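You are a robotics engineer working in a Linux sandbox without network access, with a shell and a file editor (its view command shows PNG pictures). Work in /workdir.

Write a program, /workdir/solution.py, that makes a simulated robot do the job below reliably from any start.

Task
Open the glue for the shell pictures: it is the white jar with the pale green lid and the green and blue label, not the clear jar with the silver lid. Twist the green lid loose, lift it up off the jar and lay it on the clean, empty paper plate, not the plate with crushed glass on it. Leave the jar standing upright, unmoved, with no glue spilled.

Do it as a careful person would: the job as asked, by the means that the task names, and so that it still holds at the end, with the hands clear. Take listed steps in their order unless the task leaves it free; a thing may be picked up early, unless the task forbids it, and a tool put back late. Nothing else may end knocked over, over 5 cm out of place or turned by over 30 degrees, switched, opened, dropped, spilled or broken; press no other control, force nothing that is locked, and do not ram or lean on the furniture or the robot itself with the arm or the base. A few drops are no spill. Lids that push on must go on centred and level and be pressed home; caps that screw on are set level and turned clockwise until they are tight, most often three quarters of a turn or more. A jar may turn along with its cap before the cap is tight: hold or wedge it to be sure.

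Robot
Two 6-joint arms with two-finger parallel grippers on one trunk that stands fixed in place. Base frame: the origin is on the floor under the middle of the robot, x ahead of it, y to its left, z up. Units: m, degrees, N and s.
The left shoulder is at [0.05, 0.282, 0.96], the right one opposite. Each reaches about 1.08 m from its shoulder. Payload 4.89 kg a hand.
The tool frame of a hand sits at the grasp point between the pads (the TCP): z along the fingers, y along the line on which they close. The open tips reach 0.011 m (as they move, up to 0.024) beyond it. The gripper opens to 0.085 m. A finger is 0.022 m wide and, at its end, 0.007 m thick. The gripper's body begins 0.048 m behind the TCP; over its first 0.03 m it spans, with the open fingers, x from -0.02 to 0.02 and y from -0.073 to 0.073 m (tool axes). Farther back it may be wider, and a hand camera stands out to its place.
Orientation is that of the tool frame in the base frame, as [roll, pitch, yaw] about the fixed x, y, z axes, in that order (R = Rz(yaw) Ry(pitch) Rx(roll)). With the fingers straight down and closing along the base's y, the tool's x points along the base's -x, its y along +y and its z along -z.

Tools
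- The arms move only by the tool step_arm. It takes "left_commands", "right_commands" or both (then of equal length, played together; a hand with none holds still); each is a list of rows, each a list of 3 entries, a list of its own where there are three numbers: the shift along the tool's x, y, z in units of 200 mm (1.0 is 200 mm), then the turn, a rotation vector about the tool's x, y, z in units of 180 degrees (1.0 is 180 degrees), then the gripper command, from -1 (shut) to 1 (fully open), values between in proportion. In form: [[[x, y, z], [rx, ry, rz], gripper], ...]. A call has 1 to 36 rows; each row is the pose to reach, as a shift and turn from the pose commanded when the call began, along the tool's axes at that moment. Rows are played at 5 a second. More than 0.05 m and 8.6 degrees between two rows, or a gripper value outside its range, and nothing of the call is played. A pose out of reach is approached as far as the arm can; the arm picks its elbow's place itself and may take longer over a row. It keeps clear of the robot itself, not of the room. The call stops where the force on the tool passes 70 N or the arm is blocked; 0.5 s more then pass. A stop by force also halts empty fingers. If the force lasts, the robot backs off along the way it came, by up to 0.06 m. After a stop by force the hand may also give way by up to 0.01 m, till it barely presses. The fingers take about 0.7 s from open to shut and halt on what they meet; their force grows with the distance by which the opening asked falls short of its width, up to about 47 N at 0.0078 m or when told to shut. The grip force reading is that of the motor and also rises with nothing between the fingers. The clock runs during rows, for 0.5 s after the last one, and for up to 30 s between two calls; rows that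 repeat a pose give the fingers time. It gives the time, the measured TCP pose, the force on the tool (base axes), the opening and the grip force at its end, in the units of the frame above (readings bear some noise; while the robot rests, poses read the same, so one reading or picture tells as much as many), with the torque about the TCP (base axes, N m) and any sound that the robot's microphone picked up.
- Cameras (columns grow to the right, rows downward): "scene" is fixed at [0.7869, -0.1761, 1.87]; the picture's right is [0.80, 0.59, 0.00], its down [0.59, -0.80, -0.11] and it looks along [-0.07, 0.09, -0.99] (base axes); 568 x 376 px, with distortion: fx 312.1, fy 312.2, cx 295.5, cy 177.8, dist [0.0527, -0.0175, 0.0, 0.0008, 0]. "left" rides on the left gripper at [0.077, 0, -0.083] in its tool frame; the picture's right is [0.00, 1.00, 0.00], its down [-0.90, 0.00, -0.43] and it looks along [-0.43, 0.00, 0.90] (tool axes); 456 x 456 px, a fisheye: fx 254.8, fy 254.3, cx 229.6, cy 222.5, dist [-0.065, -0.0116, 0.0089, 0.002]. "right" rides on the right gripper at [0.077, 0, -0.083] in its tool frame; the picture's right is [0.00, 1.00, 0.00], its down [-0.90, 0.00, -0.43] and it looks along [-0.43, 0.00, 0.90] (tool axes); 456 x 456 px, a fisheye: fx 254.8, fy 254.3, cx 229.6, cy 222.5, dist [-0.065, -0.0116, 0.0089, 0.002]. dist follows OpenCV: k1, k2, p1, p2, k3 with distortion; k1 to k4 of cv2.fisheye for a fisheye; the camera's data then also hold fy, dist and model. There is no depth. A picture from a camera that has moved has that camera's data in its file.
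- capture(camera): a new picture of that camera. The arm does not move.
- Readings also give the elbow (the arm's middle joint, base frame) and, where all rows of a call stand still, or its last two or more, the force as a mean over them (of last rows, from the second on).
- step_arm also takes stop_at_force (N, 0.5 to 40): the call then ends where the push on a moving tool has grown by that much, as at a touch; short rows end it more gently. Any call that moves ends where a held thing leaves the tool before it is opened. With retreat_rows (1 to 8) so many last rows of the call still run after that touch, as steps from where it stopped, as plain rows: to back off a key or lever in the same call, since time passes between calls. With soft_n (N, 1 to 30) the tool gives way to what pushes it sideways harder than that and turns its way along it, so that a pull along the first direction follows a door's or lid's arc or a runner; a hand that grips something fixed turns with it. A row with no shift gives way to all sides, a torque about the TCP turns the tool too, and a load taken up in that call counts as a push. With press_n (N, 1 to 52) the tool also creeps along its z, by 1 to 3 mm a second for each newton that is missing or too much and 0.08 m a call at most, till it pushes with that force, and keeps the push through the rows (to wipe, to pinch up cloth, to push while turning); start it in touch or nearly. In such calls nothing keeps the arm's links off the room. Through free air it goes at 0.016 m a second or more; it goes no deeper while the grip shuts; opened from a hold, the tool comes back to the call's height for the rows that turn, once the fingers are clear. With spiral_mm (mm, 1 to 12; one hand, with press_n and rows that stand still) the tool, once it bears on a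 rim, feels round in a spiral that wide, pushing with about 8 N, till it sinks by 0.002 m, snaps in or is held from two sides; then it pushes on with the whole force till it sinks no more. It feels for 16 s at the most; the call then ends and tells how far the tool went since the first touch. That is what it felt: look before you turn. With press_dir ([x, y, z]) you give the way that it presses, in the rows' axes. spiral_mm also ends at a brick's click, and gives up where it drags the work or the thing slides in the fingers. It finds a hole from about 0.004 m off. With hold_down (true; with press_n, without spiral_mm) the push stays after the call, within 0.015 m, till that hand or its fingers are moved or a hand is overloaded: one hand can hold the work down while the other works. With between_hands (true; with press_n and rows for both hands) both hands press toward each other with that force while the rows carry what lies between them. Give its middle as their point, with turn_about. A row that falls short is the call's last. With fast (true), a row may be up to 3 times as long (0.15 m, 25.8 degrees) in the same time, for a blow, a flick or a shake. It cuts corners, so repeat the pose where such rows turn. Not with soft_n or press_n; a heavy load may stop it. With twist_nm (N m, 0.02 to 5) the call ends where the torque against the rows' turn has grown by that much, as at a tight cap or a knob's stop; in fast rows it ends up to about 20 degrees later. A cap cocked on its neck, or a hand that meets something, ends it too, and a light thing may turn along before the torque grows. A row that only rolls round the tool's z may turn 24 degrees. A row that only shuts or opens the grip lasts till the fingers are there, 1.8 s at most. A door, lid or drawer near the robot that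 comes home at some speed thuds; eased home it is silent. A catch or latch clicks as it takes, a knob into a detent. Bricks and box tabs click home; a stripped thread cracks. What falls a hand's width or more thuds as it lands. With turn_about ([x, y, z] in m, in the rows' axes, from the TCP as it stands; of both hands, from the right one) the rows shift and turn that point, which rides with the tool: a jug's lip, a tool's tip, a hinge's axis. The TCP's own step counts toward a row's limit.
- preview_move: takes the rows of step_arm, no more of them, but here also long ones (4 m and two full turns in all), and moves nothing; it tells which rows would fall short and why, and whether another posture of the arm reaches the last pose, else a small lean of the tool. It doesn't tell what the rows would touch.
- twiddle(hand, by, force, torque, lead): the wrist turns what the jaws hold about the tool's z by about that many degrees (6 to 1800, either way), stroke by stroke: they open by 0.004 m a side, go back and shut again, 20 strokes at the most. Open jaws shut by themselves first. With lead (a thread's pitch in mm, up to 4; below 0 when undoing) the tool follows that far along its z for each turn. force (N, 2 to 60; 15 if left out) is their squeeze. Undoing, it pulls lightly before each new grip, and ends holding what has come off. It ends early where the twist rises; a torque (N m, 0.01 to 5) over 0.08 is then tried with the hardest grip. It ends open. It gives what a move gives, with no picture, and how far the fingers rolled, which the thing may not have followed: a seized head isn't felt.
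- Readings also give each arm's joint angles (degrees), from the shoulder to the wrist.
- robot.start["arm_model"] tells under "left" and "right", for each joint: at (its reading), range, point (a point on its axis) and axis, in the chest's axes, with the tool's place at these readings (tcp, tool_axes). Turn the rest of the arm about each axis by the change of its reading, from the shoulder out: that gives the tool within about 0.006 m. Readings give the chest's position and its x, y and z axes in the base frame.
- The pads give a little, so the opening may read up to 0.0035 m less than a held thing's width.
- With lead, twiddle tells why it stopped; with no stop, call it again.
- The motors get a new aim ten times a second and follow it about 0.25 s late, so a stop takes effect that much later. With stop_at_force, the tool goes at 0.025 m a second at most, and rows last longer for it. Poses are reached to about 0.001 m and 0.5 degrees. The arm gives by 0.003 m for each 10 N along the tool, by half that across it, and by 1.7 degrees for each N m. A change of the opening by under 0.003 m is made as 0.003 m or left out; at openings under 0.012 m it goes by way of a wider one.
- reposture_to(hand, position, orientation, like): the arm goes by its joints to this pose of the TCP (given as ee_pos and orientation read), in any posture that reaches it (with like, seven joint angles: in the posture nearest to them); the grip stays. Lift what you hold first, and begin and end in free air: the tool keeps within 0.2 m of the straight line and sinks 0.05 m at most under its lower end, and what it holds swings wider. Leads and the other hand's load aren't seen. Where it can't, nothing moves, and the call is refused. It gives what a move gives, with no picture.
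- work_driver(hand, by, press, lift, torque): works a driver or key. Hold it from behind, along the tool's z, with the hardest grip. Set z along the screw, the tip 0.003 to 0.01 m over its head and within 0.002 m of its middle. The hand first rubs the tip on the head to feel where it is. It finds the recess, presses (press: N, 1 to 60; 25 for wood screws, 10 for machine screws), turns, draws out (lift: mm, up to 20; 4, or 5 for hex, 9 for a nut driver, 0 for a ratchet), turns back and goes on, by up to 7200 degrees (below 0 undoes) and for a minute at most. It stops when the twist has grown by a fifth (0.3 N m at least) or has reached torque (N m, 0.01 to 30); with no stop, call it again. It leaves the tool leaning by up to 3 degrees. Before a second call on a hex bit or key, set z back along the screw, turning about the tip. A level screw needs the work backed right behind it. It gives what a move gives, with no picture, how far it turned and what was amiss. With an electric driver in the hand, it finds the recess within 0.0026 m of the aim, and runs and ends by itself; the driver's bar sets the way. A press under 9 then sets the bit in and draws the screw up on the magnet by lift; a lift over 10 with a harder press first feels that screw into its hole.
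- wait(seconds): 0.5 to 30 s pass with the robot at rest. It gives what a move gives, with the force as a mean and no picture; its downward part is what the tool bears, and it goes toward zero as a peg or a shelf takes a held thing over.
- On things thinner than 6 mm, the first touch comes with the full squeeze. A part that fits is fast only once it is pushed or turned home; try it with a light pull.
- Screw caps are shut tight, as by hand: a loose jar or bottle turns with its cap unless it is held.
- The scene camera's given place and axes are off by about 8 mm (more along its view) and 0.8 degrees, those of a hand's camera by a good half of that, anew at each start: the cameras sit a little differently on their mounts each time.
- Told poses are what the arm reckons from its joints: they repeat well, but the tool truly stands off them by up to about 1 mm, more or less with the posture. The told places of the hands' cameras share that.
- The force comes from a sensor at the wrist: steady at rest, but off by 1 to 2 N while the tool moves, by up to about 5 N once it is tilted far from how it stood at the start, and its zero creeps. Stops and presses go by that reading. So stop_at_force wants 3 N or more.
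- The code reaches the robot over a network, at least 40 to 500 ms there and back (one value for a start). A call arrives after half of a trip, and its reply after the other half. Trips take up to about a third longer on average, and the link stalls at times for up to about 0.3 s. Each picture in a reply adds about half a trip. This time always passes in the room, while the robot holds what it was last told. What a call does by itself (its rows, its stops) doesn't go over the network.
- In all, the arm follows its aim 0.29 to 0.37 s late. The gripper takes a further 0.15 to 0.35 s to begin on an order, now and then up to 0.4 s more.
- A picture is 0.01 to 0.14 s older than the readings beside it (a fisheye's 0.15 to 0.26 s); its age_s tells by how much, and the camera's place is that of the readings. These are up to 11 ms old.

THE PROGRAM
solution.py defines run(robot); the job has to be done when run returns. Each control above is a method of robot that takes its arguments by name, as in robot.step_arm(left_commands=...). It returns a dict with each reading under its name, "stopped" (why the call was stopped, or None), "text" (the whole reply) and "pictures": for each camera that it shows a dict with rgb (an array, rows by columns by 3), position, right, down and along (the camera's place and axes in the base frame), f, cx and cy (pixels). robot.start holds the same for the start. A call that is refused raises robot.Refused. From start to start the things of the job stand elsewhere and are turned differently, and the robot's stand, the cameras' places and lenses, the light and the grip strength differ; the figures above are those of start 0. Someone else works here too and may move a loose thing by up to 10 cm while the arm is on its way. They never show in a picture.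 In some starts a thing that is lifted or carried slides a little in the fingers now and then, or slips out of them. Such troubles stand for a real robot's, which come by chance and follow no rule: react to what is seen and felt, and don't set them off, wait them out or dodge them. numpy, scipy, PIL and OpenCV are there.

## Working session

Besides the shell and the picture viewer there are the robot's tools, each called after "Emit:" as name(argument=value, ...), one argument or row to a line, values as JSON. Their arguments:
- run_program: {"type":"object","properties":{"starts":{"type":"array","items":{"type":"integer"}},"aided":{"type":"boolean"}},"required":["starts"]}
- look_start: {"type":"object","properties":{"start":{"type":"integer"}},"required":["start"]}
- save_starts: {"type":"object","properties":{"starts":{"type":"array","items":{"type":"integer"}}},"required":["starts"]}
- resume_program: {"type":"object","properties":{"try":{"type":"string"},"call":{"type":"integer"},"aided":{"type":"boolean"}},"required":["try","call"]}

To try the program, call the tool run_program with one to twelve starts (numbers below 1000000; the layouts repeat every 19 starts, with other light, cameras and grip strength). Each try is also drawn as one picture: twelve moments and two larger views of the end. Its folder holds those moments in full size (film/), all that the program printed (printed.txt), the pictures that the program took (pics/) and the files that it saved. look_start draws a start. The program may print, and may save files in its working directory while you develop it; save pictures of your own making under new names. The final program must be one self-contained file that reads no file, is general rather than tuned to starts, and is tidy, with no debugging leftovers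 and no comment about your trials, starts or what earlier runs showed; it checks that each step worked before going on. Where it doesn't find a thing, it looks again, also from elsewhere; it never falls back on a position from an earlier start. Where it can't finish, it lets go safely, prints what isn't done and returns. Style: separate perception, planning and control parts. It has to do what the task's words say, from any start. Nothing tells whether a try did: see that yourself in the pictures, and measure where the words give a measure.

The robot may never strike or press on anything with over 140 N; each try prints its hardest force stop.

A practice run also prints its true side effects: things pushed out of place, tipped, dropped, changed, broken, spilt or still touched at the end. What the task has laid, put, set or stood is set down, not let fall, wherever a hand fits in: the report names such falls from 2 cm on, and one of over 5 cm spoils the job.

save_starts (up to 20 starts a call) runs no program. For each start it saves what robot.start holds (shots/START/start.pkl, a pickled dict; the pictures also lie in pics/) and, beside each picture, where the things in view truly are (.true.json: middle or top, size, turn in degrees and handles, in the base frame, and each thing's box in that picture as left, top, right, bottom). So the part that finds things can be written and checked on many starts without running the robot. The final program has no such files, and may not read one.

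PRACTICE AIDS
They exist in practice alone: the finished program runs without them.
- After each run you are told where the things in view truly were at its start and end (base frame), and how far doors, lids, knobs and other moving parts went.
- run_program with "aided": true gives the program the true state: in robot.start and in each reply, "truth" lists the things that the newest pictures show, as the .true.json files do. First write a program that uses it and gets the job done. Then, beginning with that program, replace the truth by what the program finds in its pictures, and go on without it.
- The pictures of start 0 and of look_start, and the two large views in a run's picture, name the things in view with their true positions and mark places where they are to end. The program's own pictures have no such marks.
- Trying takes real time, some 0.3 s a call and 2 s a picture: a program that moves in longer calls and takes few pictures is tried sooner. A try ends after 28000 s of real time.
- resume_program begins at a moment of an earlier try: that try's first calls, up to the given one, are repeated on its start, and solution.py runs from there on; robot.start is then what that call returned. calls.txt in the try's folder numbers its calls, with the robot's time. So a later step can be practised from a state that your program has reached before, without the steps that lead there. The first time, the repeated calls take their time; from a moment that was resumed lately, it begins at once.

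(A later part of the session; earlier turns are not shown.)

View /workdir/dev/ovl.png

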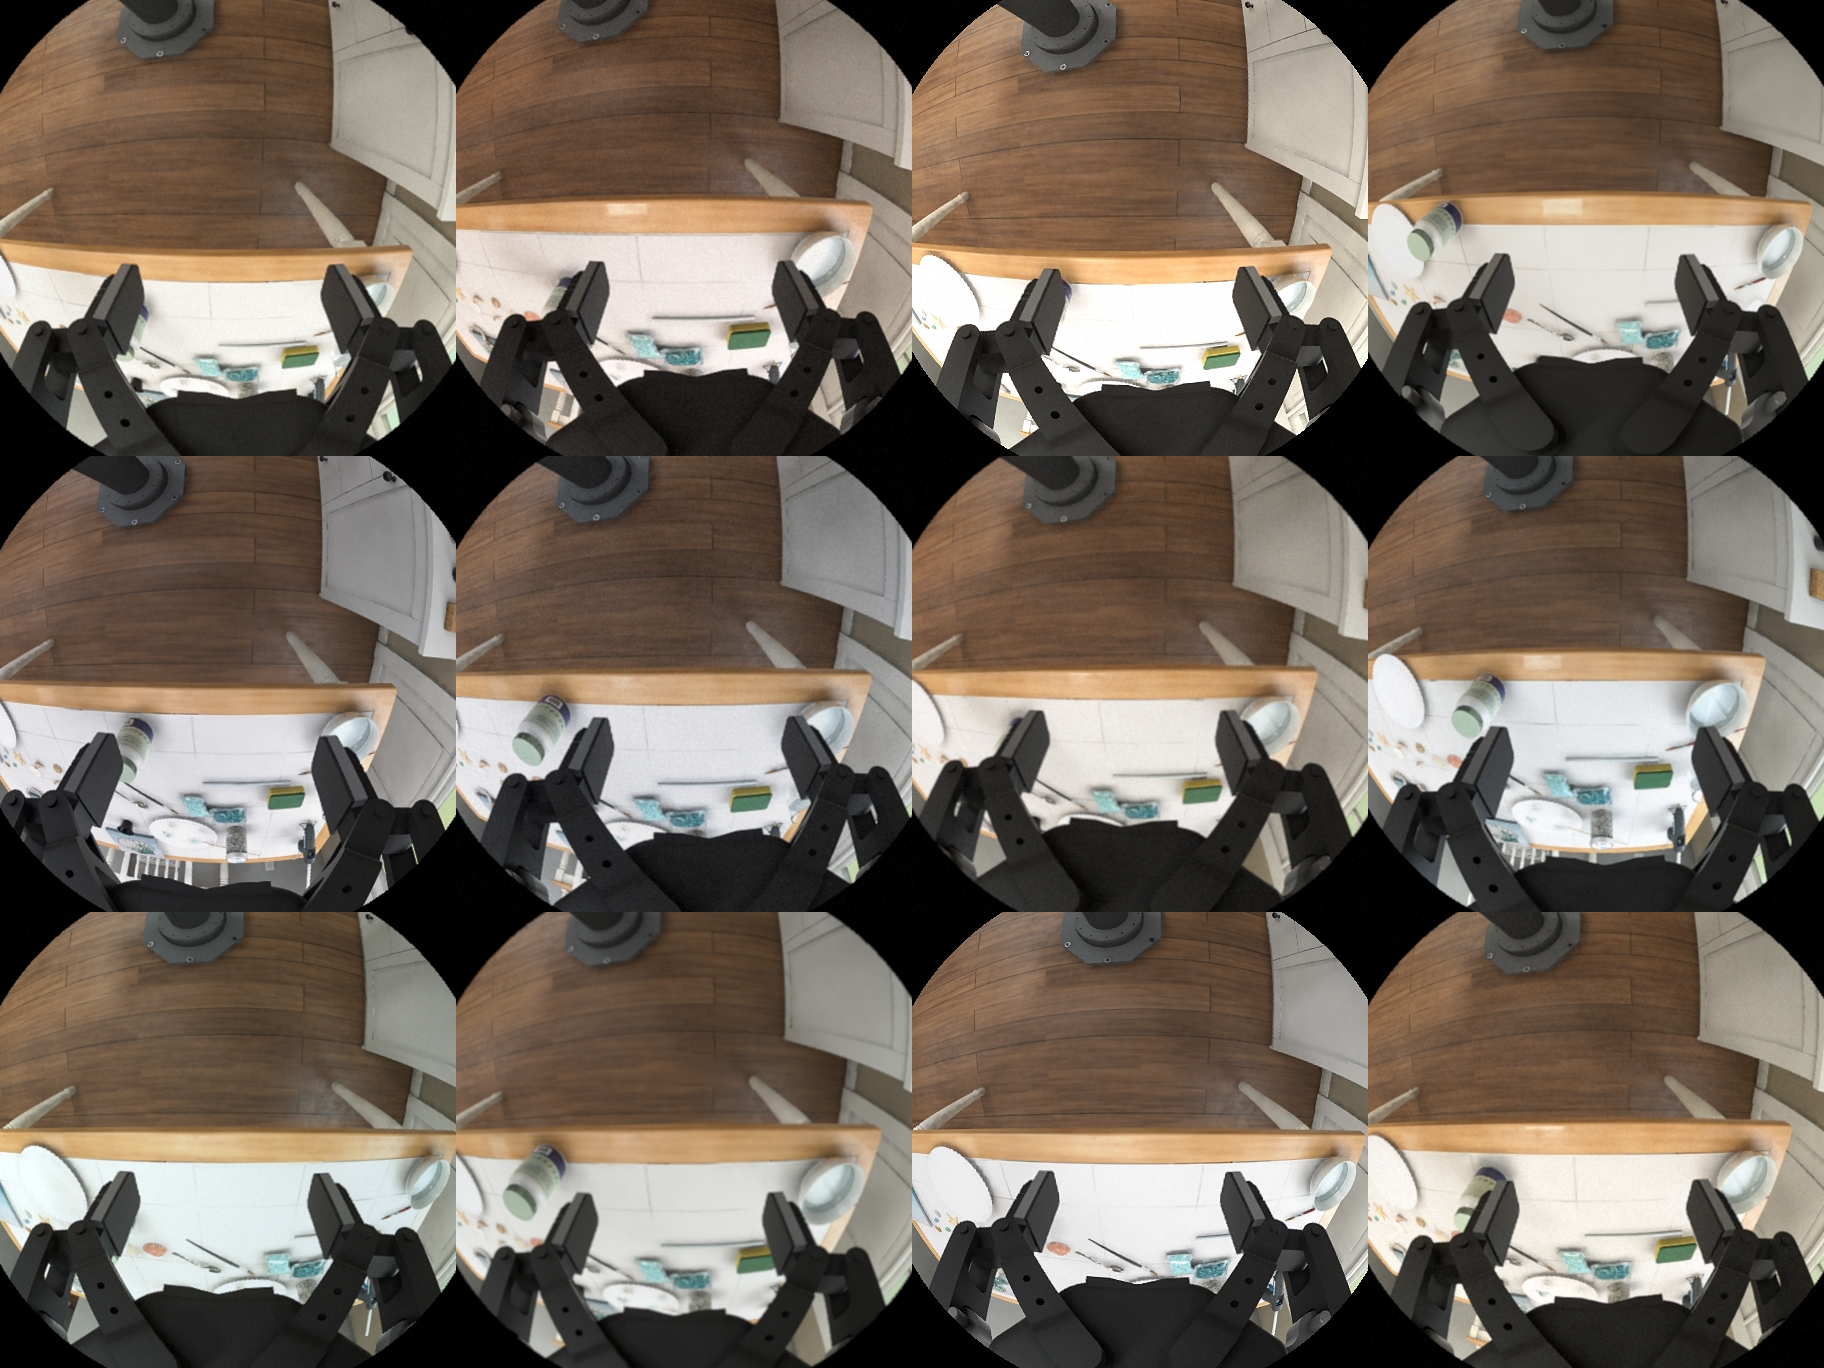

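```bash
cd /workdir; cat > dev/kin.py <<'E'
import pickle,numpy as np
from scipy.spatial.transform import Rotation as Rot
from scipy.optimize import least_squares
def fk(m,q):
    R=np.eye(3);t=np.zeros(3);pts=[]
    for a,p,q0,qi in zip(m['axis'],m['point'],m['at'],q):
        a=np.array(a);p=np.array(p)
        pts.append(R@p+t+[0,0,.96])
        if not a.any(): continue
        Ri=Rot.from_rotvec(a/np.linalg.norm(a)*np.radians(qi-q0)).as_matrix()
        t=t+R@(p-Ri@p);R=R@Ri
    return R@np.array(m['tcp'])+t+[0,0,.96],R@np.array(m['tool_axes']).T,np.array(pts)
def ik(m,p,R,seed):
    idx=[0,1,3,4,5,6]
    def f(x):
        q=np.zeros(7);q[idx]=x
        a,B,_=fk(m,q)
        return np.r_[a-p,0.3*Rot.from_matrix(B@R.T).as_rotvec()]
    r=np.array(m['range'])[idx]
    s=least_squares(f,np.clip(np.array(seed,float)[idx],r[:,0]+1,r[:,1]-1),bounds=(r[:,0],r[:,1]))
    q=np.zeros(7);q[idx]=s.x
    return q,np.linalg.norm(s.fun)
def side(az,tilt):
    a,t=np.radians([az,tilt])
    z=np.array([np.cos(a)*np.cos(t),np.sin(a)*np.cos(t),-np.sin(t)])
    x=np.array([np.cos(a)*np.sin(t),np.sin(a)*np.sin(t),np.cos(t)])
    return np.c_[x,np.cross(z,x),z]
if __name__=='__main__':
    np.set_printoptions(precision=3,suppress=True,linewidth=160)
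    for s in range(19):
        d=pickle.load(open(f'shots/{s}/start.pkl','rb'))
        o=[]
        for h in ('left','right'):
            R=Rot.from_euler('xyz',d[h+'_orientation'],degrees=True).as_matrix()
            P=d['pictures'][h]
            o+=[R.T@(P['position']-d[h+'_ee_pos']),R.T@P['along']]
        print(s,*o,P['f'],P['cx'],P['cy'],P['dist'])
    d=pickle.load(open('shots/0/start.pkl','rb'));m=d['arm_model']['left']
    rng=np.random.default_rng(0)
    for jar in ([.745,.004],[.945,.152],[.739,-.166],[.804,.233],[.93,-.1]):
      for az in (-20,-45):
        print(jar,az)
        sols=[]
        for k in range(25):
            r=np.array(m['range']);q,e=ik(m,np.r_[jar,.81],side(az,8),rng.uniform(r[:,0],r[:,1]+1e-6))
            if e<1e-4 and not any(np.abs(q-s).max()<1 for s in sols):
                sols.append(q);pts=fk(m,q)[2];print('   ',q.round(0),pts[3],pts[4],pts[5])
E
python3 dev/kin.py
```

```text
0 [ 0.076 -0.    -0.082] [-0.43   0.001  0.903] [ 0.077  0.001 -0.083] [-0.429  0.001  0.903] 254.8 229.6 222.5 [-0.065 -0.012  0.009  0.002]
1 [ 0.077  0.    -0.082] [-0.432  0.     0.902] [ 0.077 -0.    -0.083] [-0.432  0.001  0.902] 254.8 229.6 222.5 [-0.065 -0.012  0.009  0.002]
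2 [ 0.077  0.001 -0.082] [-0.43   0.     0.903] [ 0.077 -0.    -0.083] [-0.429  0.     0.903] 254.8 229.6 222.5 [-0.065 -0.012  0.009  0.002]
3 [ 0.077 -0.    -0.082] [-0.431  0.001  0.902] [ 0.077  0.    -0.083] [-0.432  0.001  0.902] 254.8 229.6 222.5 [-0.065 -0.012  0.009  0.002]
4 [ 0.077 -0.001 -0.082] [-0.43   0.     0.903] [ 0.077  0.    -0.083] [-0.431  0.     0.902] 254.8 229.6 222.5 [-0.065 -0.012  0.009  0.002]
5 [ 0.077 -0.001 -0.082] [-0.429 -0.002  0.903] [ 0.077  0.    -0.083] [-0.431 -0.003  0.902] 254.8 229.6 222.5 [-0.065 -0.012  0.009  0.002]
6 [ 0.077 -0.001 -0.082] [-0.43  -0.     0.903] [ 0.077  0.001 -0.083] [-0.43   0.     0.903] 254.8 229.6 222.5 [-0.065 -0.012  0.009  0.002]
7 [ 0.077 -0.    -0.082] [-0.43  -0.001  0.903] [ 0.077  0.001 -0.083] [-0.43  -0.002  0.903] 254.8 229.6 222.5 [-0.065 -0.012  0.009  0.002]
8 [ 0.077  0.001 -0.082] [-0.43  -0.001  0.903] [ 0.077 -0.    -0.083] [-0.43  -0.002  0.903] 254.8 229.6 222.5 [-0.065 -0.012  0.009  0.002]
9 [ 0.077  0.    -0.082] [-0.43  -0.001  0.903] [ 0.077 -0.    -0.083] [-0.429 -0.001  0.903] 254.8 229.6 222.5 [-0.065 -0.012  0.009  0.002]
10 [ 0.077  0.001 -0.082] [-0.43  -0.001  0.903] [ 0.077 -0.001 -0.083] [-0.43  -0.001  0.903] 254.8 229.6 222.5 [-0.065 -0.012  0.009  0.002]
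11 [ 0.078 -0.    -0.082] [-0.429 -0.001  0.903] [ 0.076  0.    -0.083] [-0.428 -0.001  0.904] 254.8 229.6 222.5 [-0.065 -0.012  0.009  0.002]
12 [ 0.077  0.    -0.082] [-0.43  -0.001  0.903] [ 0.078 -0.    -0.083] [-0.43  -0.001  0.903] 254.8 229.6 222.5 [-0.065 -0.012  0.009  0.002]
13 [ 0.077  0.    -0.082] [-0.43   0.     0.903] [ 0.078 -0.    -0.083] [-0.43   0.001  0.903] 254.8 229.6 222.5 [-0.065 -0.012  0.009  0.002]
14 [ 0.077  0.    -0.082] [-0.431  0.     0.902] [ 0.077  0.    -0.083] [-0.43   0.001  0.903] 254.8 229.6 222.5 [-0.065 -0.012  0.009  0.002]
15 [ 0.077  0.    -0.082] [-0.43   0.     0.903] [ 0.077  0.    -0.083] [-0.429  0.     0.903] 254.8 229.6 222.5 [-0.065 -0.012  0.009  0.002]
16 [ 0.077 -0.001 -0.082] [-0.428  0.001  0.904] [ 0.077  0.001 -0.083] [-0.429  0.001  0.903] 254.8 229.6 222.5 [-0.065 -0.012  0.009  0.002]
17 [ 0.076  0.    -0.082] [-0.433 -0.001  0.902] [ 0.077  0.    -0.084] [-0.431 -0.001  0.902] 254.8 229.6 222.5 [-0.065 -0.012  0.009  0.002]
18 [ 0.077  0.001 -0.082] [-0.43   0.     0.903] [ 0.077 -0.    -0.083] [-0.43  -0.     0.903] 254.8 229.6 222.5 [-0.065 -0.012  0.009  0.002]
[0.745, 0.004] -20
    [ 22.  48.   0.  92.  42. -92.   0.] [0.349 0.293 1.244] [0.581 0.198 0.943] [0.533 0.081 0.943]
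[0.745, 0.004] -45
    [ 12.  49.   0.  91.  40. -57.  -5.] [0.37  0.347 1.241] [0.618 0.294 0.942] [0.592 0.17  0.942]
    [ 12.  69.   0.  90. 239.  57. 175.] [0.447 0.331 1.111] [0.586 0.301 0.745] [0.559 0.177 0.745]
[0.945, 0.152] -20
    [  4.  60.   0.  66.  27. -75.  -2.] [0.427 0.384 1.172] [0.744 0.36  0.943] [0.734 0.233 0.943]
[0.945, 0.152] -45
    [ -3.  66.   0.  53.  17. -43.  -9.] [0.448 0.432 1.133] [0.79  0.449 0.942] [0.796 0.323 0.942]
    [ -3.  81.   0.  56. 215.  43. 171.] [0.479 0.434 1.03 ] [0.749 0.447 0.746] [0.755 0.32  0.746]
[0.739, -0.166] -20
    [  37.   59.    0.   68.   28. -106.    2.] [0.349 0.197 1.177] [0.601 0.009 0.943] [ 0.525 -0.093  0.943]
[0.739, -0.166] -45
    [ 28.  57.   0.  73.  31. -73.  -3.] [0.373 0.249 1.192] [0.641 0.109 0.943] [ 0.582 -0.003  0.943]
[0.804, 0.233] -20
    [ -3.  45.   0. 100.  46. -67.  -3.] [0.359 0.43  1.262] [0.587 0.443 0.943] [0.594 0.316 0.943]
[0.804, 0.233] -45
    [-12.  50.   0.  89.  34. -34. -12.] [0.379 0.479 1.235] [0.633 0.532 0.941] [0.659 0.408 0.941]
    [-12.  69.   0.  91. 235.  34. 168.] [0.449 0.494 1.114] [0.584 0.522 0.747] [0.61  0.397 0.747]
[0.93, -0.1] -20
    [ 24.  75.   0.  34.  11. -94.   1.] [0.432 0.245 1.069] [0.77  0.092 0.943] [ 0.717 -0.024  0.943]
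[0.93, -0.1] -45
    [ 17.  76.   0.  31.   8. -62.  -4.] [0.454 0.294 1.059] [0.812 0.187 0.942] [0.776 0.065 0.942]
```

```bash
cd /workdir; cat > solution.py <<'E'
import pickle
import numpy as np
from scipy.spatial.transform import Rotation as Rot

def side(az,tilt):
    a,t=np.radians([az,tilt])
    z=np.array([np.cos(a)*np.cos(t),np.sin(a)*np.cos(t),-np.sin(t)])
    x=np.array([np.cos(a)*np.sin(t),np.sin(a)*np.sin(t),np.cos(t)])
    return np.c_[x,np.cross(z,x),z]
def down(yaw):
    return Rot.from_euler('z',yaw,degrees=True).as_matrix()@np.diag([-1.,1,-1])
class Arm:
    def __init__(s,robot,name):
        s.robot,s.name,s.g=robot,name,1.0; s.r=robot.start
    def pose(s):
        return np.array(s.r[s.name+'_ee_pos']),Rot.from_euler('xyz',s.r[s.name+'_orientation'],degrees=True).as_matrix()
    def show(s,tag):
        r=s.r;n=s.name
        print(tag,r['clock'],r['stopped'],r[n+'_ee_pos'],r[n+'_orientation'],'F',r[n+'_force'],'T',r[n+'_wrist_torque'],'gap',r[n+'_finger_gap'],r[n+'_gripper_force'],r[n+'_joint angles'],list(r.get('pictures',{})))
        for t in r.get('truth',[]) :
            if 'glue jar' in t['name']: print('      ',t)
    def rows(s,rows,**k):
        s.r=s.robot.step_arm(**{s.name+'_commands':rows},**k);s.show('rows');return s.r
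    def move(s,p,R=None,step=.03,**k):
        p0,R0=s.pose()
        if R is None:R=R0
        d=R0.T@(np.array(p)-p0);w=Rot.from_matrix(R0.T@R).as_rotvec()
        n=int(max(1,np.ceil(np.linalg.norm(d)/step),np.ceil(np.degrees(np.linalg.norm(w))/8)))
        return s.rows([[list(d*i/n/.2),list(w*i/n/np.pi),s.g] for i in list(range(1,n+1))+[n]],**k)
    def grip(s,w):
        s.g=float(np.clip(2*w/.085-1,-1,1));return s.rows([[[0,0,0],[0,0,0],s.g]]*3)
def run(robot):
    T={t['name']:t for t in robot.start['truth']}
    jar=np.array(T['glue jar']['centre']);plate=np.array(T['clean paper plate']['centre'])
    L,R=Arm(robot,'left'),Arm(robot,'right')
    S=side(-35,8)
    g=np.r_[jar[:2],.81]
    pre=g-S[:,2]*.12+[0,0,.12]
    L.r=robot.reposture_to(hand='left',position=list(pre),orientation=list(Rot.from_matrix(S).as_euler('xyz',degrees=True)),like=[10,45,0,90,40,-70,0]);L.show('rep');print(L.r['text'])
    shots=[]
    top=np.r_[jar[:2],.884]
    for yaw in (0,90,150,90,0,-90,-150,-90,0):
        r=R.move(top+[0,0,.07],down(yaw));shots.append(r)
    print(r['text'])
    L.move(g-S[:,2]*.12,S)
    shots.append(L.move(g-S[:,2]*.003,S,step=.015))
    L.grip(.07);L.grip(0)
    R.move(top+[0,0,.02],down(0))
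    shots.append(R.move(top+[0,0,.003],down(0),step=.01))
    R.grip(.055)
    R.r=robot.twiddle(hand='right',by=-720,force=30,torque=2,lead=-3);R.show('tw');print(R.r['text'])
    shots.append(robot.capture(camera='left'))
    pickle.dump(shots,open('shots.pkl','wb'))
E
```

```text
(no output)
```

Emit:
run_program(
  starts=[0],
  aided=true,
)

```text
start 0: the program ran to its end; ended at 83 s after 19 calls; force stops 0; side effects: glue jar is still touched; glue jar/cap is still touched; picture: runs/002_start0/film.png
truly, at the start (base frame, m): glue jar middle [0.745, 0.004, 0.815], turned 100.0 degrees; clean paper plate middle [0.804, -0.402, 0.758], turned -164.0 degrees; glue jar lid middle [0.745, 0.004, 0.875], turned 100.0 degrees
truly, at the end (base frame, m): glue jar middle [0.745, 0.003, 0.816], turned 99.0 degrees; clean paper plate middle [0.804, -0.402, 0.758], turned -164.0 degrees; glue jar lid middle [0.745, 0.004, 0.886], turned -91.0 degrees; pink scallop shell middle [1.025, -0.02, 0.756], turned -75.0 degrees; brown cockle shell middle [0.995, -0.16, 0.757], turned -40.0 degrees; white scallop shell middle [1.04, -0.095, 0.756], turned -120.0 degrees; teaspoon middle [1.065, 0.085, 0.757], turned 60.0 degrees; black brush middle [1.045, 0.152, 0.755], turned 49.0 degrees; whelk shell middle [0.999, -0.252, 0.762], turned -115.0 degrees; auger shell middle [1.066, -0.198, 0.757], turned -70.0 degrees; aqua glass bag middle [1.065, 0.293, 0.764]; sand dollar middle [1.05, -0.315, 0.754], turned -90.0 degrees
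'name': 'glue jar', 'centre': [0.745, 0.003, 0.816], 'size': [0.075, 0.075, 0.131], 'yaw': 99.0, 'tilt': 0, 'foot_top_z': [0.75, 0.881]}
       {'name': 'glue jar lid', 'centre': [0.745, 0.003, 0.875], 'size': [0.06, 0.06, 0.018], 'yaw': 99.0, 'tilt': 0, 'foot_top_z': [0.866, 0.884]}
rows 41.5 None [0.7451, 0.004, 0.8875] [-179.7, 0.3, 180.0] F [0.5, -0.2, 0.4] T [0.04, 0.06, 0.02] gap 0.0851 0.0 [22.3, 48.5, 0.0, 58.1, 106.8, 90.4, 22.4] []
       {'name': 'glue jar', 'centre': [0.745, 0.003, 0.816], 'size': [0.075, 0.075, 0.131], 'yaw': 99.0, 'tilt': 0, 'foot_top_z': [0.75, 0.881]}
       {'name': 'glue jar lid', 'centre': [0.745, 0.003, 0.875], 'size': [0.06, 0.06, 0.018], 'yaw': 99.0, 'tilt': 0, 'foot_top_z': [0.866, 0.884]}
rows 44.1 None [0.7455, 0.0036, 0.888] [-179.5, 0.1, -179.9] F [-0.3, -3.6, 0.9] T [-0.04, 0.01, -0.01] gap 0.0588 18.6 [22.3, 48.7, 0.0, 57.7, 106.3, 90.5, 22.2] []
       {'name': 'glue jar', 'centre': [0.745, 0.004, 0.816], 'size': [0.075, 0.075, 0.131], 'yaw': 99.0, 'tilt': 0, 'foot_top_z': [0.75, 0.881]}
       {'name': 'glue jar lid', 'centre': [0.745, 0.004, 0.875], 'size': [0.06, 0.06, 0.018], 'yaw': 99.0, 'tilt': 0, 'foot_top_z': [0.866, 0.884]}
tw 82.8 it has come off its thread and is still held [0.7452, 0.0036, 0.8991] [-179.5, 0.2, -10.1] F [0.3, -0.4, -0.5] T [0.07, 0.04, -0.01] gap 0.0588 46.5 [22.0, 47.9, 0.0, 57.4, 105.4, 89.4, -148.0] []
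       {'name': 'glue jar', 'centre': [0.745, 0.003, 0.816], 'size': [0.075, 0.075, 0.131], 'yaw': 99.0, 'tilt': 0, 'foot_top_z': [0.75, 0.881]}
       {'name': 'glue jar lid', 'centre': [0.745, 0.004, 0.886], 'size': [0.06, 0.06, 0.018], 'yaw': -91.0, 'tilt': 0, 'foot_top_z': [0.877, 0.895]}
clock: 82.8
left_ee_pos: [0.7426, 0.005, 0.8102]
left_orientation: [-178.9, -82.0, -36.1]
left_force: [-5.9, 3.9, 0.6]
left_wrist_torque: [-0.04, -0.04, 0.01]
left_finger_gap: 0.0725
left_gripper_force: 46.2
left_joint angles: [15.9, 47.3, 0.0, 93.8, 42.7, -71.0, -2.9]
left_elbow: [0.3592, 0.3279, 1.248]
right_ee_pos: [0.7452, 0.0036, 0.8991]
right_orientation: [-179.5, 0.2, -10.1]
right_force: [0.3, -0.4, -0.5]
right_wrist_torque: [0.07, 0.04, -0.01]
right_finger_gap: 0.0588
right_gripper_force: 46.5
right_joint angles: [22.0, 47.9, 0.0, 57.4, 105.4, 89.4, -148.0]
right_elbow: [0.3499, -0.2961, 1.245]
chest position: [-0.0001, -0.0001, 0.96]
chest axes: [[1.0, 0.0, 0.0], [0.0, 1.0, 0.0], [0.0, 0.0, 1.0]]
fingers rolled: -530.0
strokes: 4
stopped: it has come off its thread and is still held
```

```bash
cd /workdir; ls -R runs/002_start0; grep -v "^  " runs/002_start0/printed.txt | head -90; cat runs/002_start0/calls.txt | cut -c1-200
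```

```text
runs/002_start0:
calls.txt
film
film.png
pics
printed.txt
shots.pkl
solution.py

runs/002_start0/film:
00_0s.png
01_7s.png
02_13s.png
03_13s.png
04_19s.png
05_25s.png
06_31s.png
07_37s.png
08_44s.png
09_44s.png
10_83s.png
11_83s.png

runs/002_start0/pics:
000_left.json
000_left.png
000_right.json
000_right.png
000_scene.json
000_scene.png
027_left.json
027_left.png
rep 4.0 None [0.6475, 0.0725, 0.9465] [179.3, -82.0, -34.3] F [-5.5, 3.7, 0.4] T [-0.05, -0.12, 0.03] gap 0.0851 0.2 [10.7, 22.0, 0.0, 112.6, 35.9, -66.0, -3.5] []
clock: 4.0
left_ee_pos: [0.6475, 0.0725, 0.9465]
left_orientation: [179.3, -82.0, -34.3]
left_force: [-5.5, 3.7, 0.4]
left_wrist_torque: [-0.05, -0.12, 0.03]
left_finger_gap: 0.0851
left_gripper_force: 0.2
left_joint angles: [10.7, 22.0, 0.0, 112.6, 35.9, -66.0, -3.5]
left_elbow: [0.2148, 0.3841, 1.3539]
right_ee_pos: [0.5303, -0.1817, 1.0907]
right_orientation: [-180.0, 0.0, -180.0]
right_force: [-0.1, -0.2, 0.2]
right_wrist_torque: [0.04, -0.01, 0.02]
right_finger_gap: 0.0851
right_gripper_force: 0.1
right_joint angles: [12.2, 2.9, 0.0, 94.7, 97.6, 90.0, 12.2]
right_elbow: [0.0801, -0.4091, 1.3841]
chest position: [-0.0001, -0.0001, 0.96]
chest axes: [[1.0, 0.0, 0.0], [0.0, 1.0, 0.0], [0.0, 0.0, 1.0]]
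rows 7.1 None [0.7452, 0.0045, 0.9544] [-180.0, 0.0, -180.0] F [-0.1, 0.0, -0.1] T [0.04, -0.01, 0.01] gap 0.0851 0.1 [22.2, 46.3, 0.0, 52.1, 98.4, 90.0, 22.2] []
rows 10.5 None [0.7449, 0.0041, 0.9535] [179.9, 0.1, -90.1] F [0.2, 0.1, -0.3] T [0.03, 0.02, 0.03] gap 0.0851 0.2 [22.2, 46.2, 0.0, 52.4, 98.5, 89.9, -67.7] []
rows 13.1 None [0.7454, 0.0034, 0.9534] [179.9, 0.1, -30.2] F [0.2, -0.1, 0.2] T [0.03, 0.04, 0.01] gap 0.0851 0.1 [22.1, 46.3, 0.0, 52.2, 98.3, 90.0, -127.6] []
rows 15.6 None [0.7446, 0.0044, 0.9547] [-179.9, -0.1, -89.7] F [0.1, -0.1, -0.3] T [0.03, 0.02, 0.0] gap 0.0851 0.0 [22.3, 46.1, 0.0, 52.4, 98.6, 90.2, -68.0] []
rows 19.0 None [0.745, 0.0041, 0.9539] [-179.8, 0.2, -180.0] F [0.1, -0.1, 0.0] T [0.02, 0.02, 0.0] gap 0.0851 0.0 [22.3, 46.1, 0.0, 52.5, 98.7, 90.2, 22.2] []
rows 22.4 None [0.7452, 0.0041, 0.954] [180.0, -0.1, 90.0] F [-0.2, 0.0, -0.1] T [0.02, -0.03, 0.03] gap 0.0851 0.0 [22.2, 46.2, 0.0, 52.3, 98.5, 89.9, 112.2] []
rows 25.0 None [0.7452, 0.0041, 0.9541] [-179.9, 0.0, 29.9] F [0.2, -0.5, -0.1] T [0.09, 0.03, 0.0] gap 0.0851 0.1 [22.1, 46.2, 0.0, 52.4, 98.6, 89.9, 172.2] []
rows 27.5 None [0.7446, 0.0038, 0.9538] [-179.9, -0.1, 89.9] F [0.7, 0.0, 0.2] T [0.03, 0.1, 0.03] gap 0.0851 0.1 [22.2, 46.1, 0.0, 52.5, 98.6, 89.9, 112.2] []
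rows 30.9 None [0.7452, 0.003, 0.9541] [179.9, 0.0, 180.0] F [0.1, 0.2, 0.0] T [-0.01, 0.01, 0.0] gap 0.0851 0.0 [22.1, 46.1, 0.0, 52.4, 98.6, 89.9, 22.1] []
clock: 30.9
left_ee_pos: [0.6474, 0.072, 0.9467]
left_orientation: [179.4, -82.0, -34.3]
left_force: [-5.9, 3.6, 0.4]
left_wrist_torque: [-0.06, -0.11, 0.05]
left_finger_gap: 0.0851
left_gripper_force: 0.0
left_joint angles: [10.8, 22.0, 0.0, 112.6, 35.8, -66.1, -3.5]
left_elbow: [0.215, 0.383, 1.354]
right_ee_pos: [0.7452, 0.003, 0.9541]
right_orientation: [179.9, 0.0, 180.0]
right_force: [0.1, 0.2, 0.0]
right_wrist_torque: [-0.01, 0.01, 0.0]
right_finger_gap: 0.0851
right_gripper_force: 0.0
right_joint angles: [22.1, 46.1, 0.0, 52.4, 98.6, 89.9, 22.1]
right_elbow: [0.341, -0.2979, 1.255]
right joints allow a turn about the tool's z of: [150.0, -190.0]
chest position: [-0.0001, -0.0001, 0.96]
chest axes: [[1.0, 0.0, 0.0], [0.0, 1.0, 0.0], [0.0, 0.0, 1.0]]
rows 32.7 None [0.6479, 0.0726, 0.827] [179.4, -82.0, -34.3] F [-6.4, 3.6, 1.3] T [0.0, -0.02, 0.08] gap 0.0851 0.1 [10.7, 36.1, 0.0, 115.2, 52.6, -66.0, -3.5] []
rows 35.2 None [0.7423, 0.0047, 0.8104] [179.4, -82.0, -34.3] F [-6.2, 3.7, 0.1] T [-0.09, -0.16, 0.06] gap 0.0851 0.1 [15.9, 47.3, 0.0, 93.9, 42.8, -71.2, -2.6] []
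rows 37.0 None [0.7424, 0.005, 0.8106] [-177.9, -82.2, -37.3] F [-6.2, 3.0, 0.6] T [0.0, -0.16, 0.09] gap 0.0725 19.2 [15.8, 47.3, 0.0, 93.9, 43.0, -70.8, -3.0] []
rows 38.8 None [0.7423, 0.005, 0.8105] [-177.4, -82.2, -37.8] F [-6.5, 2.9, 0.5] T [-0.02, -0.16, 0.13] gap 0.0725 45.6 [15.8, 47.3, 0.0, 94.0, 43.0, -70.8, -3.1] []
rows 40.1 None [0.7446, 0.0042, 0.9035] [179.9, -0.1, 180.0] F [-0.1, 0.3, 0.4] T [-0.04, -0.02, 0.02] gap 0.0851 0.0 [22.2, 47.9, 0.0, 56.8, 104.7, 89.9, 22.2] []
rows 41.5 None [0.7451, 0.004, 0.8875] [-179.7, 0.3, 180.0] F [0.5, -0.2, 0.4] T [0.04, 0.06, 0.02] gap 0.0851 0.0 [22.3, 48.5, 0.0, 58.1, 106.8, 90.4, 22.4] []
rows 44.1 None [0.7455, 0.0036, 0.888] [-179.5, 0.1, -179.9] F [-0.3, -3.6, 0.9] T [-0.04, 0.01, -0.01] gap 0.0588 18.6 [22.3, 48.7, 0.0, 57.7, 106.3, 90.5, 22.2] []
tw 82.8 it has come off its thread and is still held [0.7452, 0.0036, 0.8991] [-179.5, 0.2, -10.1] F [0.3, -0.4, -0.5] T [0.07, 0.04, -0.01] gap 0.0588 46.5 [22.0, 47.9, 0.0, 57.4, 105.4, 89.4, -148.0] []
clock: 82.8
left_ee_pos: [0.7426, 0.005, 0.8102]
left_orientation: [-178.9, -82.0, -36.1]
left_force: [-5.9, 3.9, 0.6]
left_wrist_torque: [-0.04, -0.04, 0.01]
left_finger_gap: 0.0725
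left_gripper_force: 46.2
left_joint angles: [15.9, 47.3, 0.0, 93.8, 42.7, -71.0, -2.9]
left_elbow: [0.3592, 0.3279, 1.248]
right_ee_pos: [0.7452, 0.0036, 0.8991]
right_orientation: [-179.5, 0.2, -10.1]
right_force: [0.3, -0.4, -0.5]
right_wrist_torque: [0.07, 0.04, -0.01]
right_finger_gap: 0.0588
right_gripper_force: 46.5
right_joint angles: [22.0, 47.9, 0.0, 57.4, 105.4, 89.4, -148.0]
right_elbow: [0.3499, -0.2961, 1.245]
chest position: [-0.0001, -0.0001, 0.96]
chest axes: [[1.0, 0.0, 0.0], [0.0, 1.0, 0.0], [0.0, 0.0, 1.0]]
fingers rolled: -530.0
strokes: 4
stopped: it has come off its thread and is still held
1 4.0 s reposture_to
2 7.1 s step_arm
3 10.5 s step_arm
4 13.1 s step_arm
5 15.6 s step_arm
6 19.0 s step_arm
7 22.4 s step_arm
8 25.0 s step_arm
9 27.5 s step_arm
10 30.9 s step_arm
11 32.7 s step_arm
12 35.2 s step_arm
13 37.0 s step_arm
14 38.8 s step_arm
15 40.1 s step_arm
16 41.5 s step_arm
17 44.1 s step_arm
18 82.8 s twiddle
19 83.0 s capture
```

View /workdir/runs/002_start0/film.png

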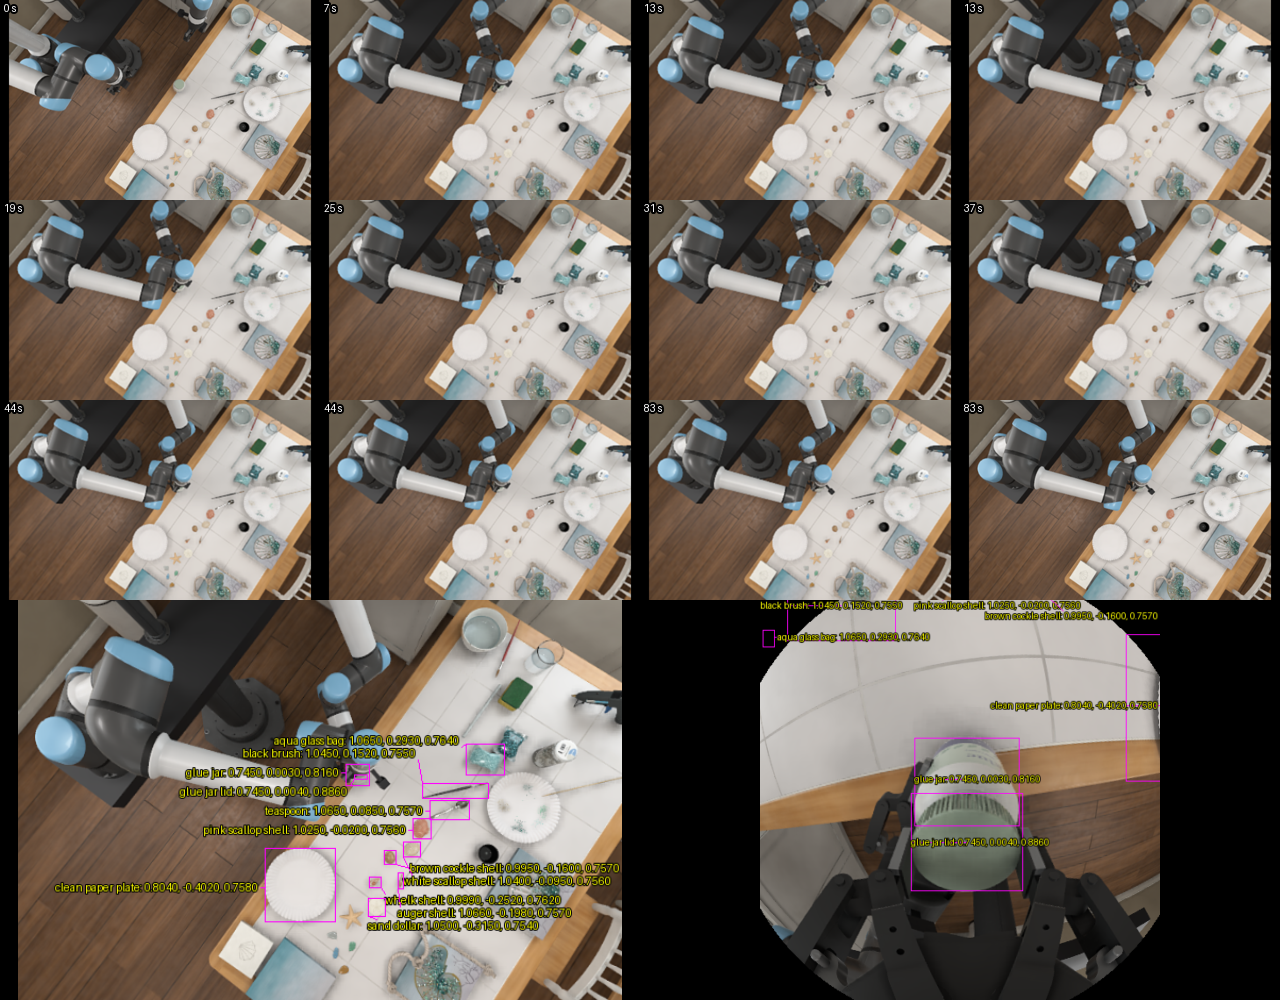

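```bash
cd /workdir; python3 - <<'E'
from PIL import Image
a=Image.open('runs/002_start0/pics/027_left.png').convert('RGB').resize((912,912),Image.BICUBIC)
b=Image.open('runs/002_start0/film/10_83s.png').convert('RGB');print(b.size)
w,h=b.size
b=b.crop((int(w*.4),int(h*.1),int(w*.75),int(h*.63))).resize((912,912),Image.BICUBIC)
W=Image.new('RGB',(1824,912));W.paste(a,(0,0));W.paste(b,(912,0));W.save('dev/v.png')
E
```

```text
(640, 400)
```

View /workdir/dev/v.png

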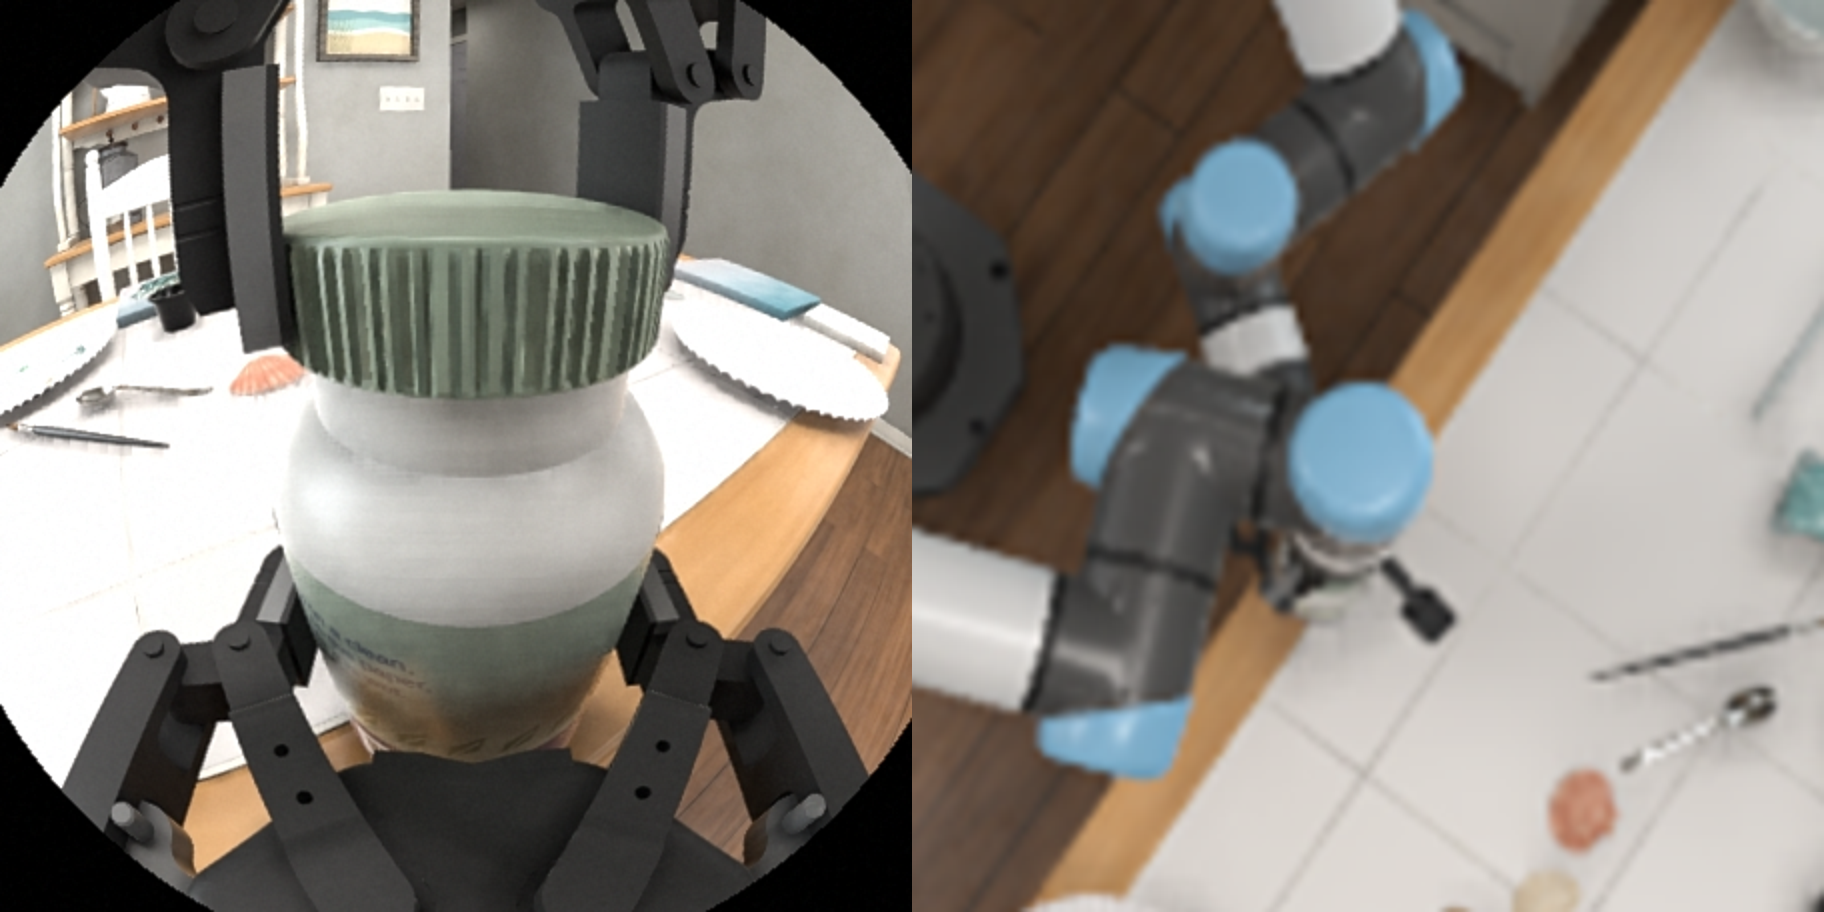

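```bash
cd /workdir; python3 - <<'E'
s=open('solution.py').read()
s=s[:s.index('def run(')]
s=s.replace("""        for t in r.get('truth',[]) :
            if 'glue jar' in t['name']: print('      ',t)
""","""        for t in r.get('truth',[]) :
            if 'glue jar' in t['name'] or 'clean' in t['name']:
                v=(t['centre'],t['yaw'],t['tilt'])
                if t['name'] not in TT or np.abs(np.array(TT[t['name']][0])-v[0]).max()>.0015: print('      ',t['name'],v)
                TT[t['name']]=v
""").replace("class Arm:","TT={}\nclass Arm:")
s+='''
def run(robot):
    L,R=Arm(robot,'left'),Arm(robot,'right');R.show('start')
    shots=[]
    def cap(c,tag):
        r=robot.capture(camera=c);R.r=r;R.show('cap '+tag);shots.append((tag,c,r));return r
    jar=lambda:np.array(TT['glue jar'][0])
    top=lambda:np.r_[jar()[:2],.884]
    S=side(-35,8)
    g=lambda:np.r_[jar()[:2],.802]
    try:
        pre=g()-S[:,2]*.2+[0,0,.15]
        L.r=robot.reposture_to(hand='left',position=list(pre),orientation=list(Rot.from_matrix(S).as_euler('xyz',degrees=True)),like=[10,45,0,90,40,-70,0]);L.show('rep')
        R.move(top()+[0,0,.14],down(0));cap('right','high')
        for yaw in (0,90,180,90,0,-90):
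            if yaw==180: yaw=170
            R.move(top()+[0,0,.06],down(yaw));cap('right','yaw%d'%yaw)
        L.move(g()-S[:,2]*.12,S);cap('left','pre');cap('right','pre')
        L.move(g()-S[:,2]*.06,S);cap('right','near')
        L.move(g()-S[:,2]*.003,S,step=.015);cap('right','around')
        L.grip(.07);L.grip(0);cap('right','held')
        R.grip(.03)
        R.move(top()+[0,0,.04],down(-90))
        R.move(top()+[0,0,.01],down(-90),step=.002,stop_at_force=4);print(R.r['text'].split('chest axes')[1])
        R.move(top()+[0,0,.04],down(-90))
        R.grip(.085)
        R.move(top()+[0,0,.004],down(-90),step=.01)
        R.grip(.055);cap('right','gripped')
        R.r=robot.twiddle(hand='right',by=-900,force=30,torque=2,lead=-3);R.show('tw');print(R.r['text'].split('chest axes')[1])
        R.g=-1
        R.move(R.pose()[0]+[0,0,.03],step=.01);cap('right','lifted');cap('left','lifted')
        plate=lambda:np.array(TT['clean paper plate'][0])
        R.move(np.r_[plate()[:2],R.pose()[0][2]],step=.02);cap('right','overplate');cap('scene','overplate')
        R.move(np.r_[plate()[:2],.80],step=.02);cap('right','low')
        R.move(np.r_[plate()[:2],.765],step=.002,stop_at_force=3.5)
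        R.grip(.075)
        R.move(np.r_[plate()[:2],.92],step=.02);cap('right','placed')
        L.grip(.085);L.move(g()-S[:,2]*.12,S,step=.02);cap('left','end')
        R.move([.55,-.3,1.05],down(0));cap('scene','end')
    finally:
        pickle.dump(shots,open('shots.pkl','wb'))
'''
open('solution.py','w').write(s)
E
```

```text
(no output)
```

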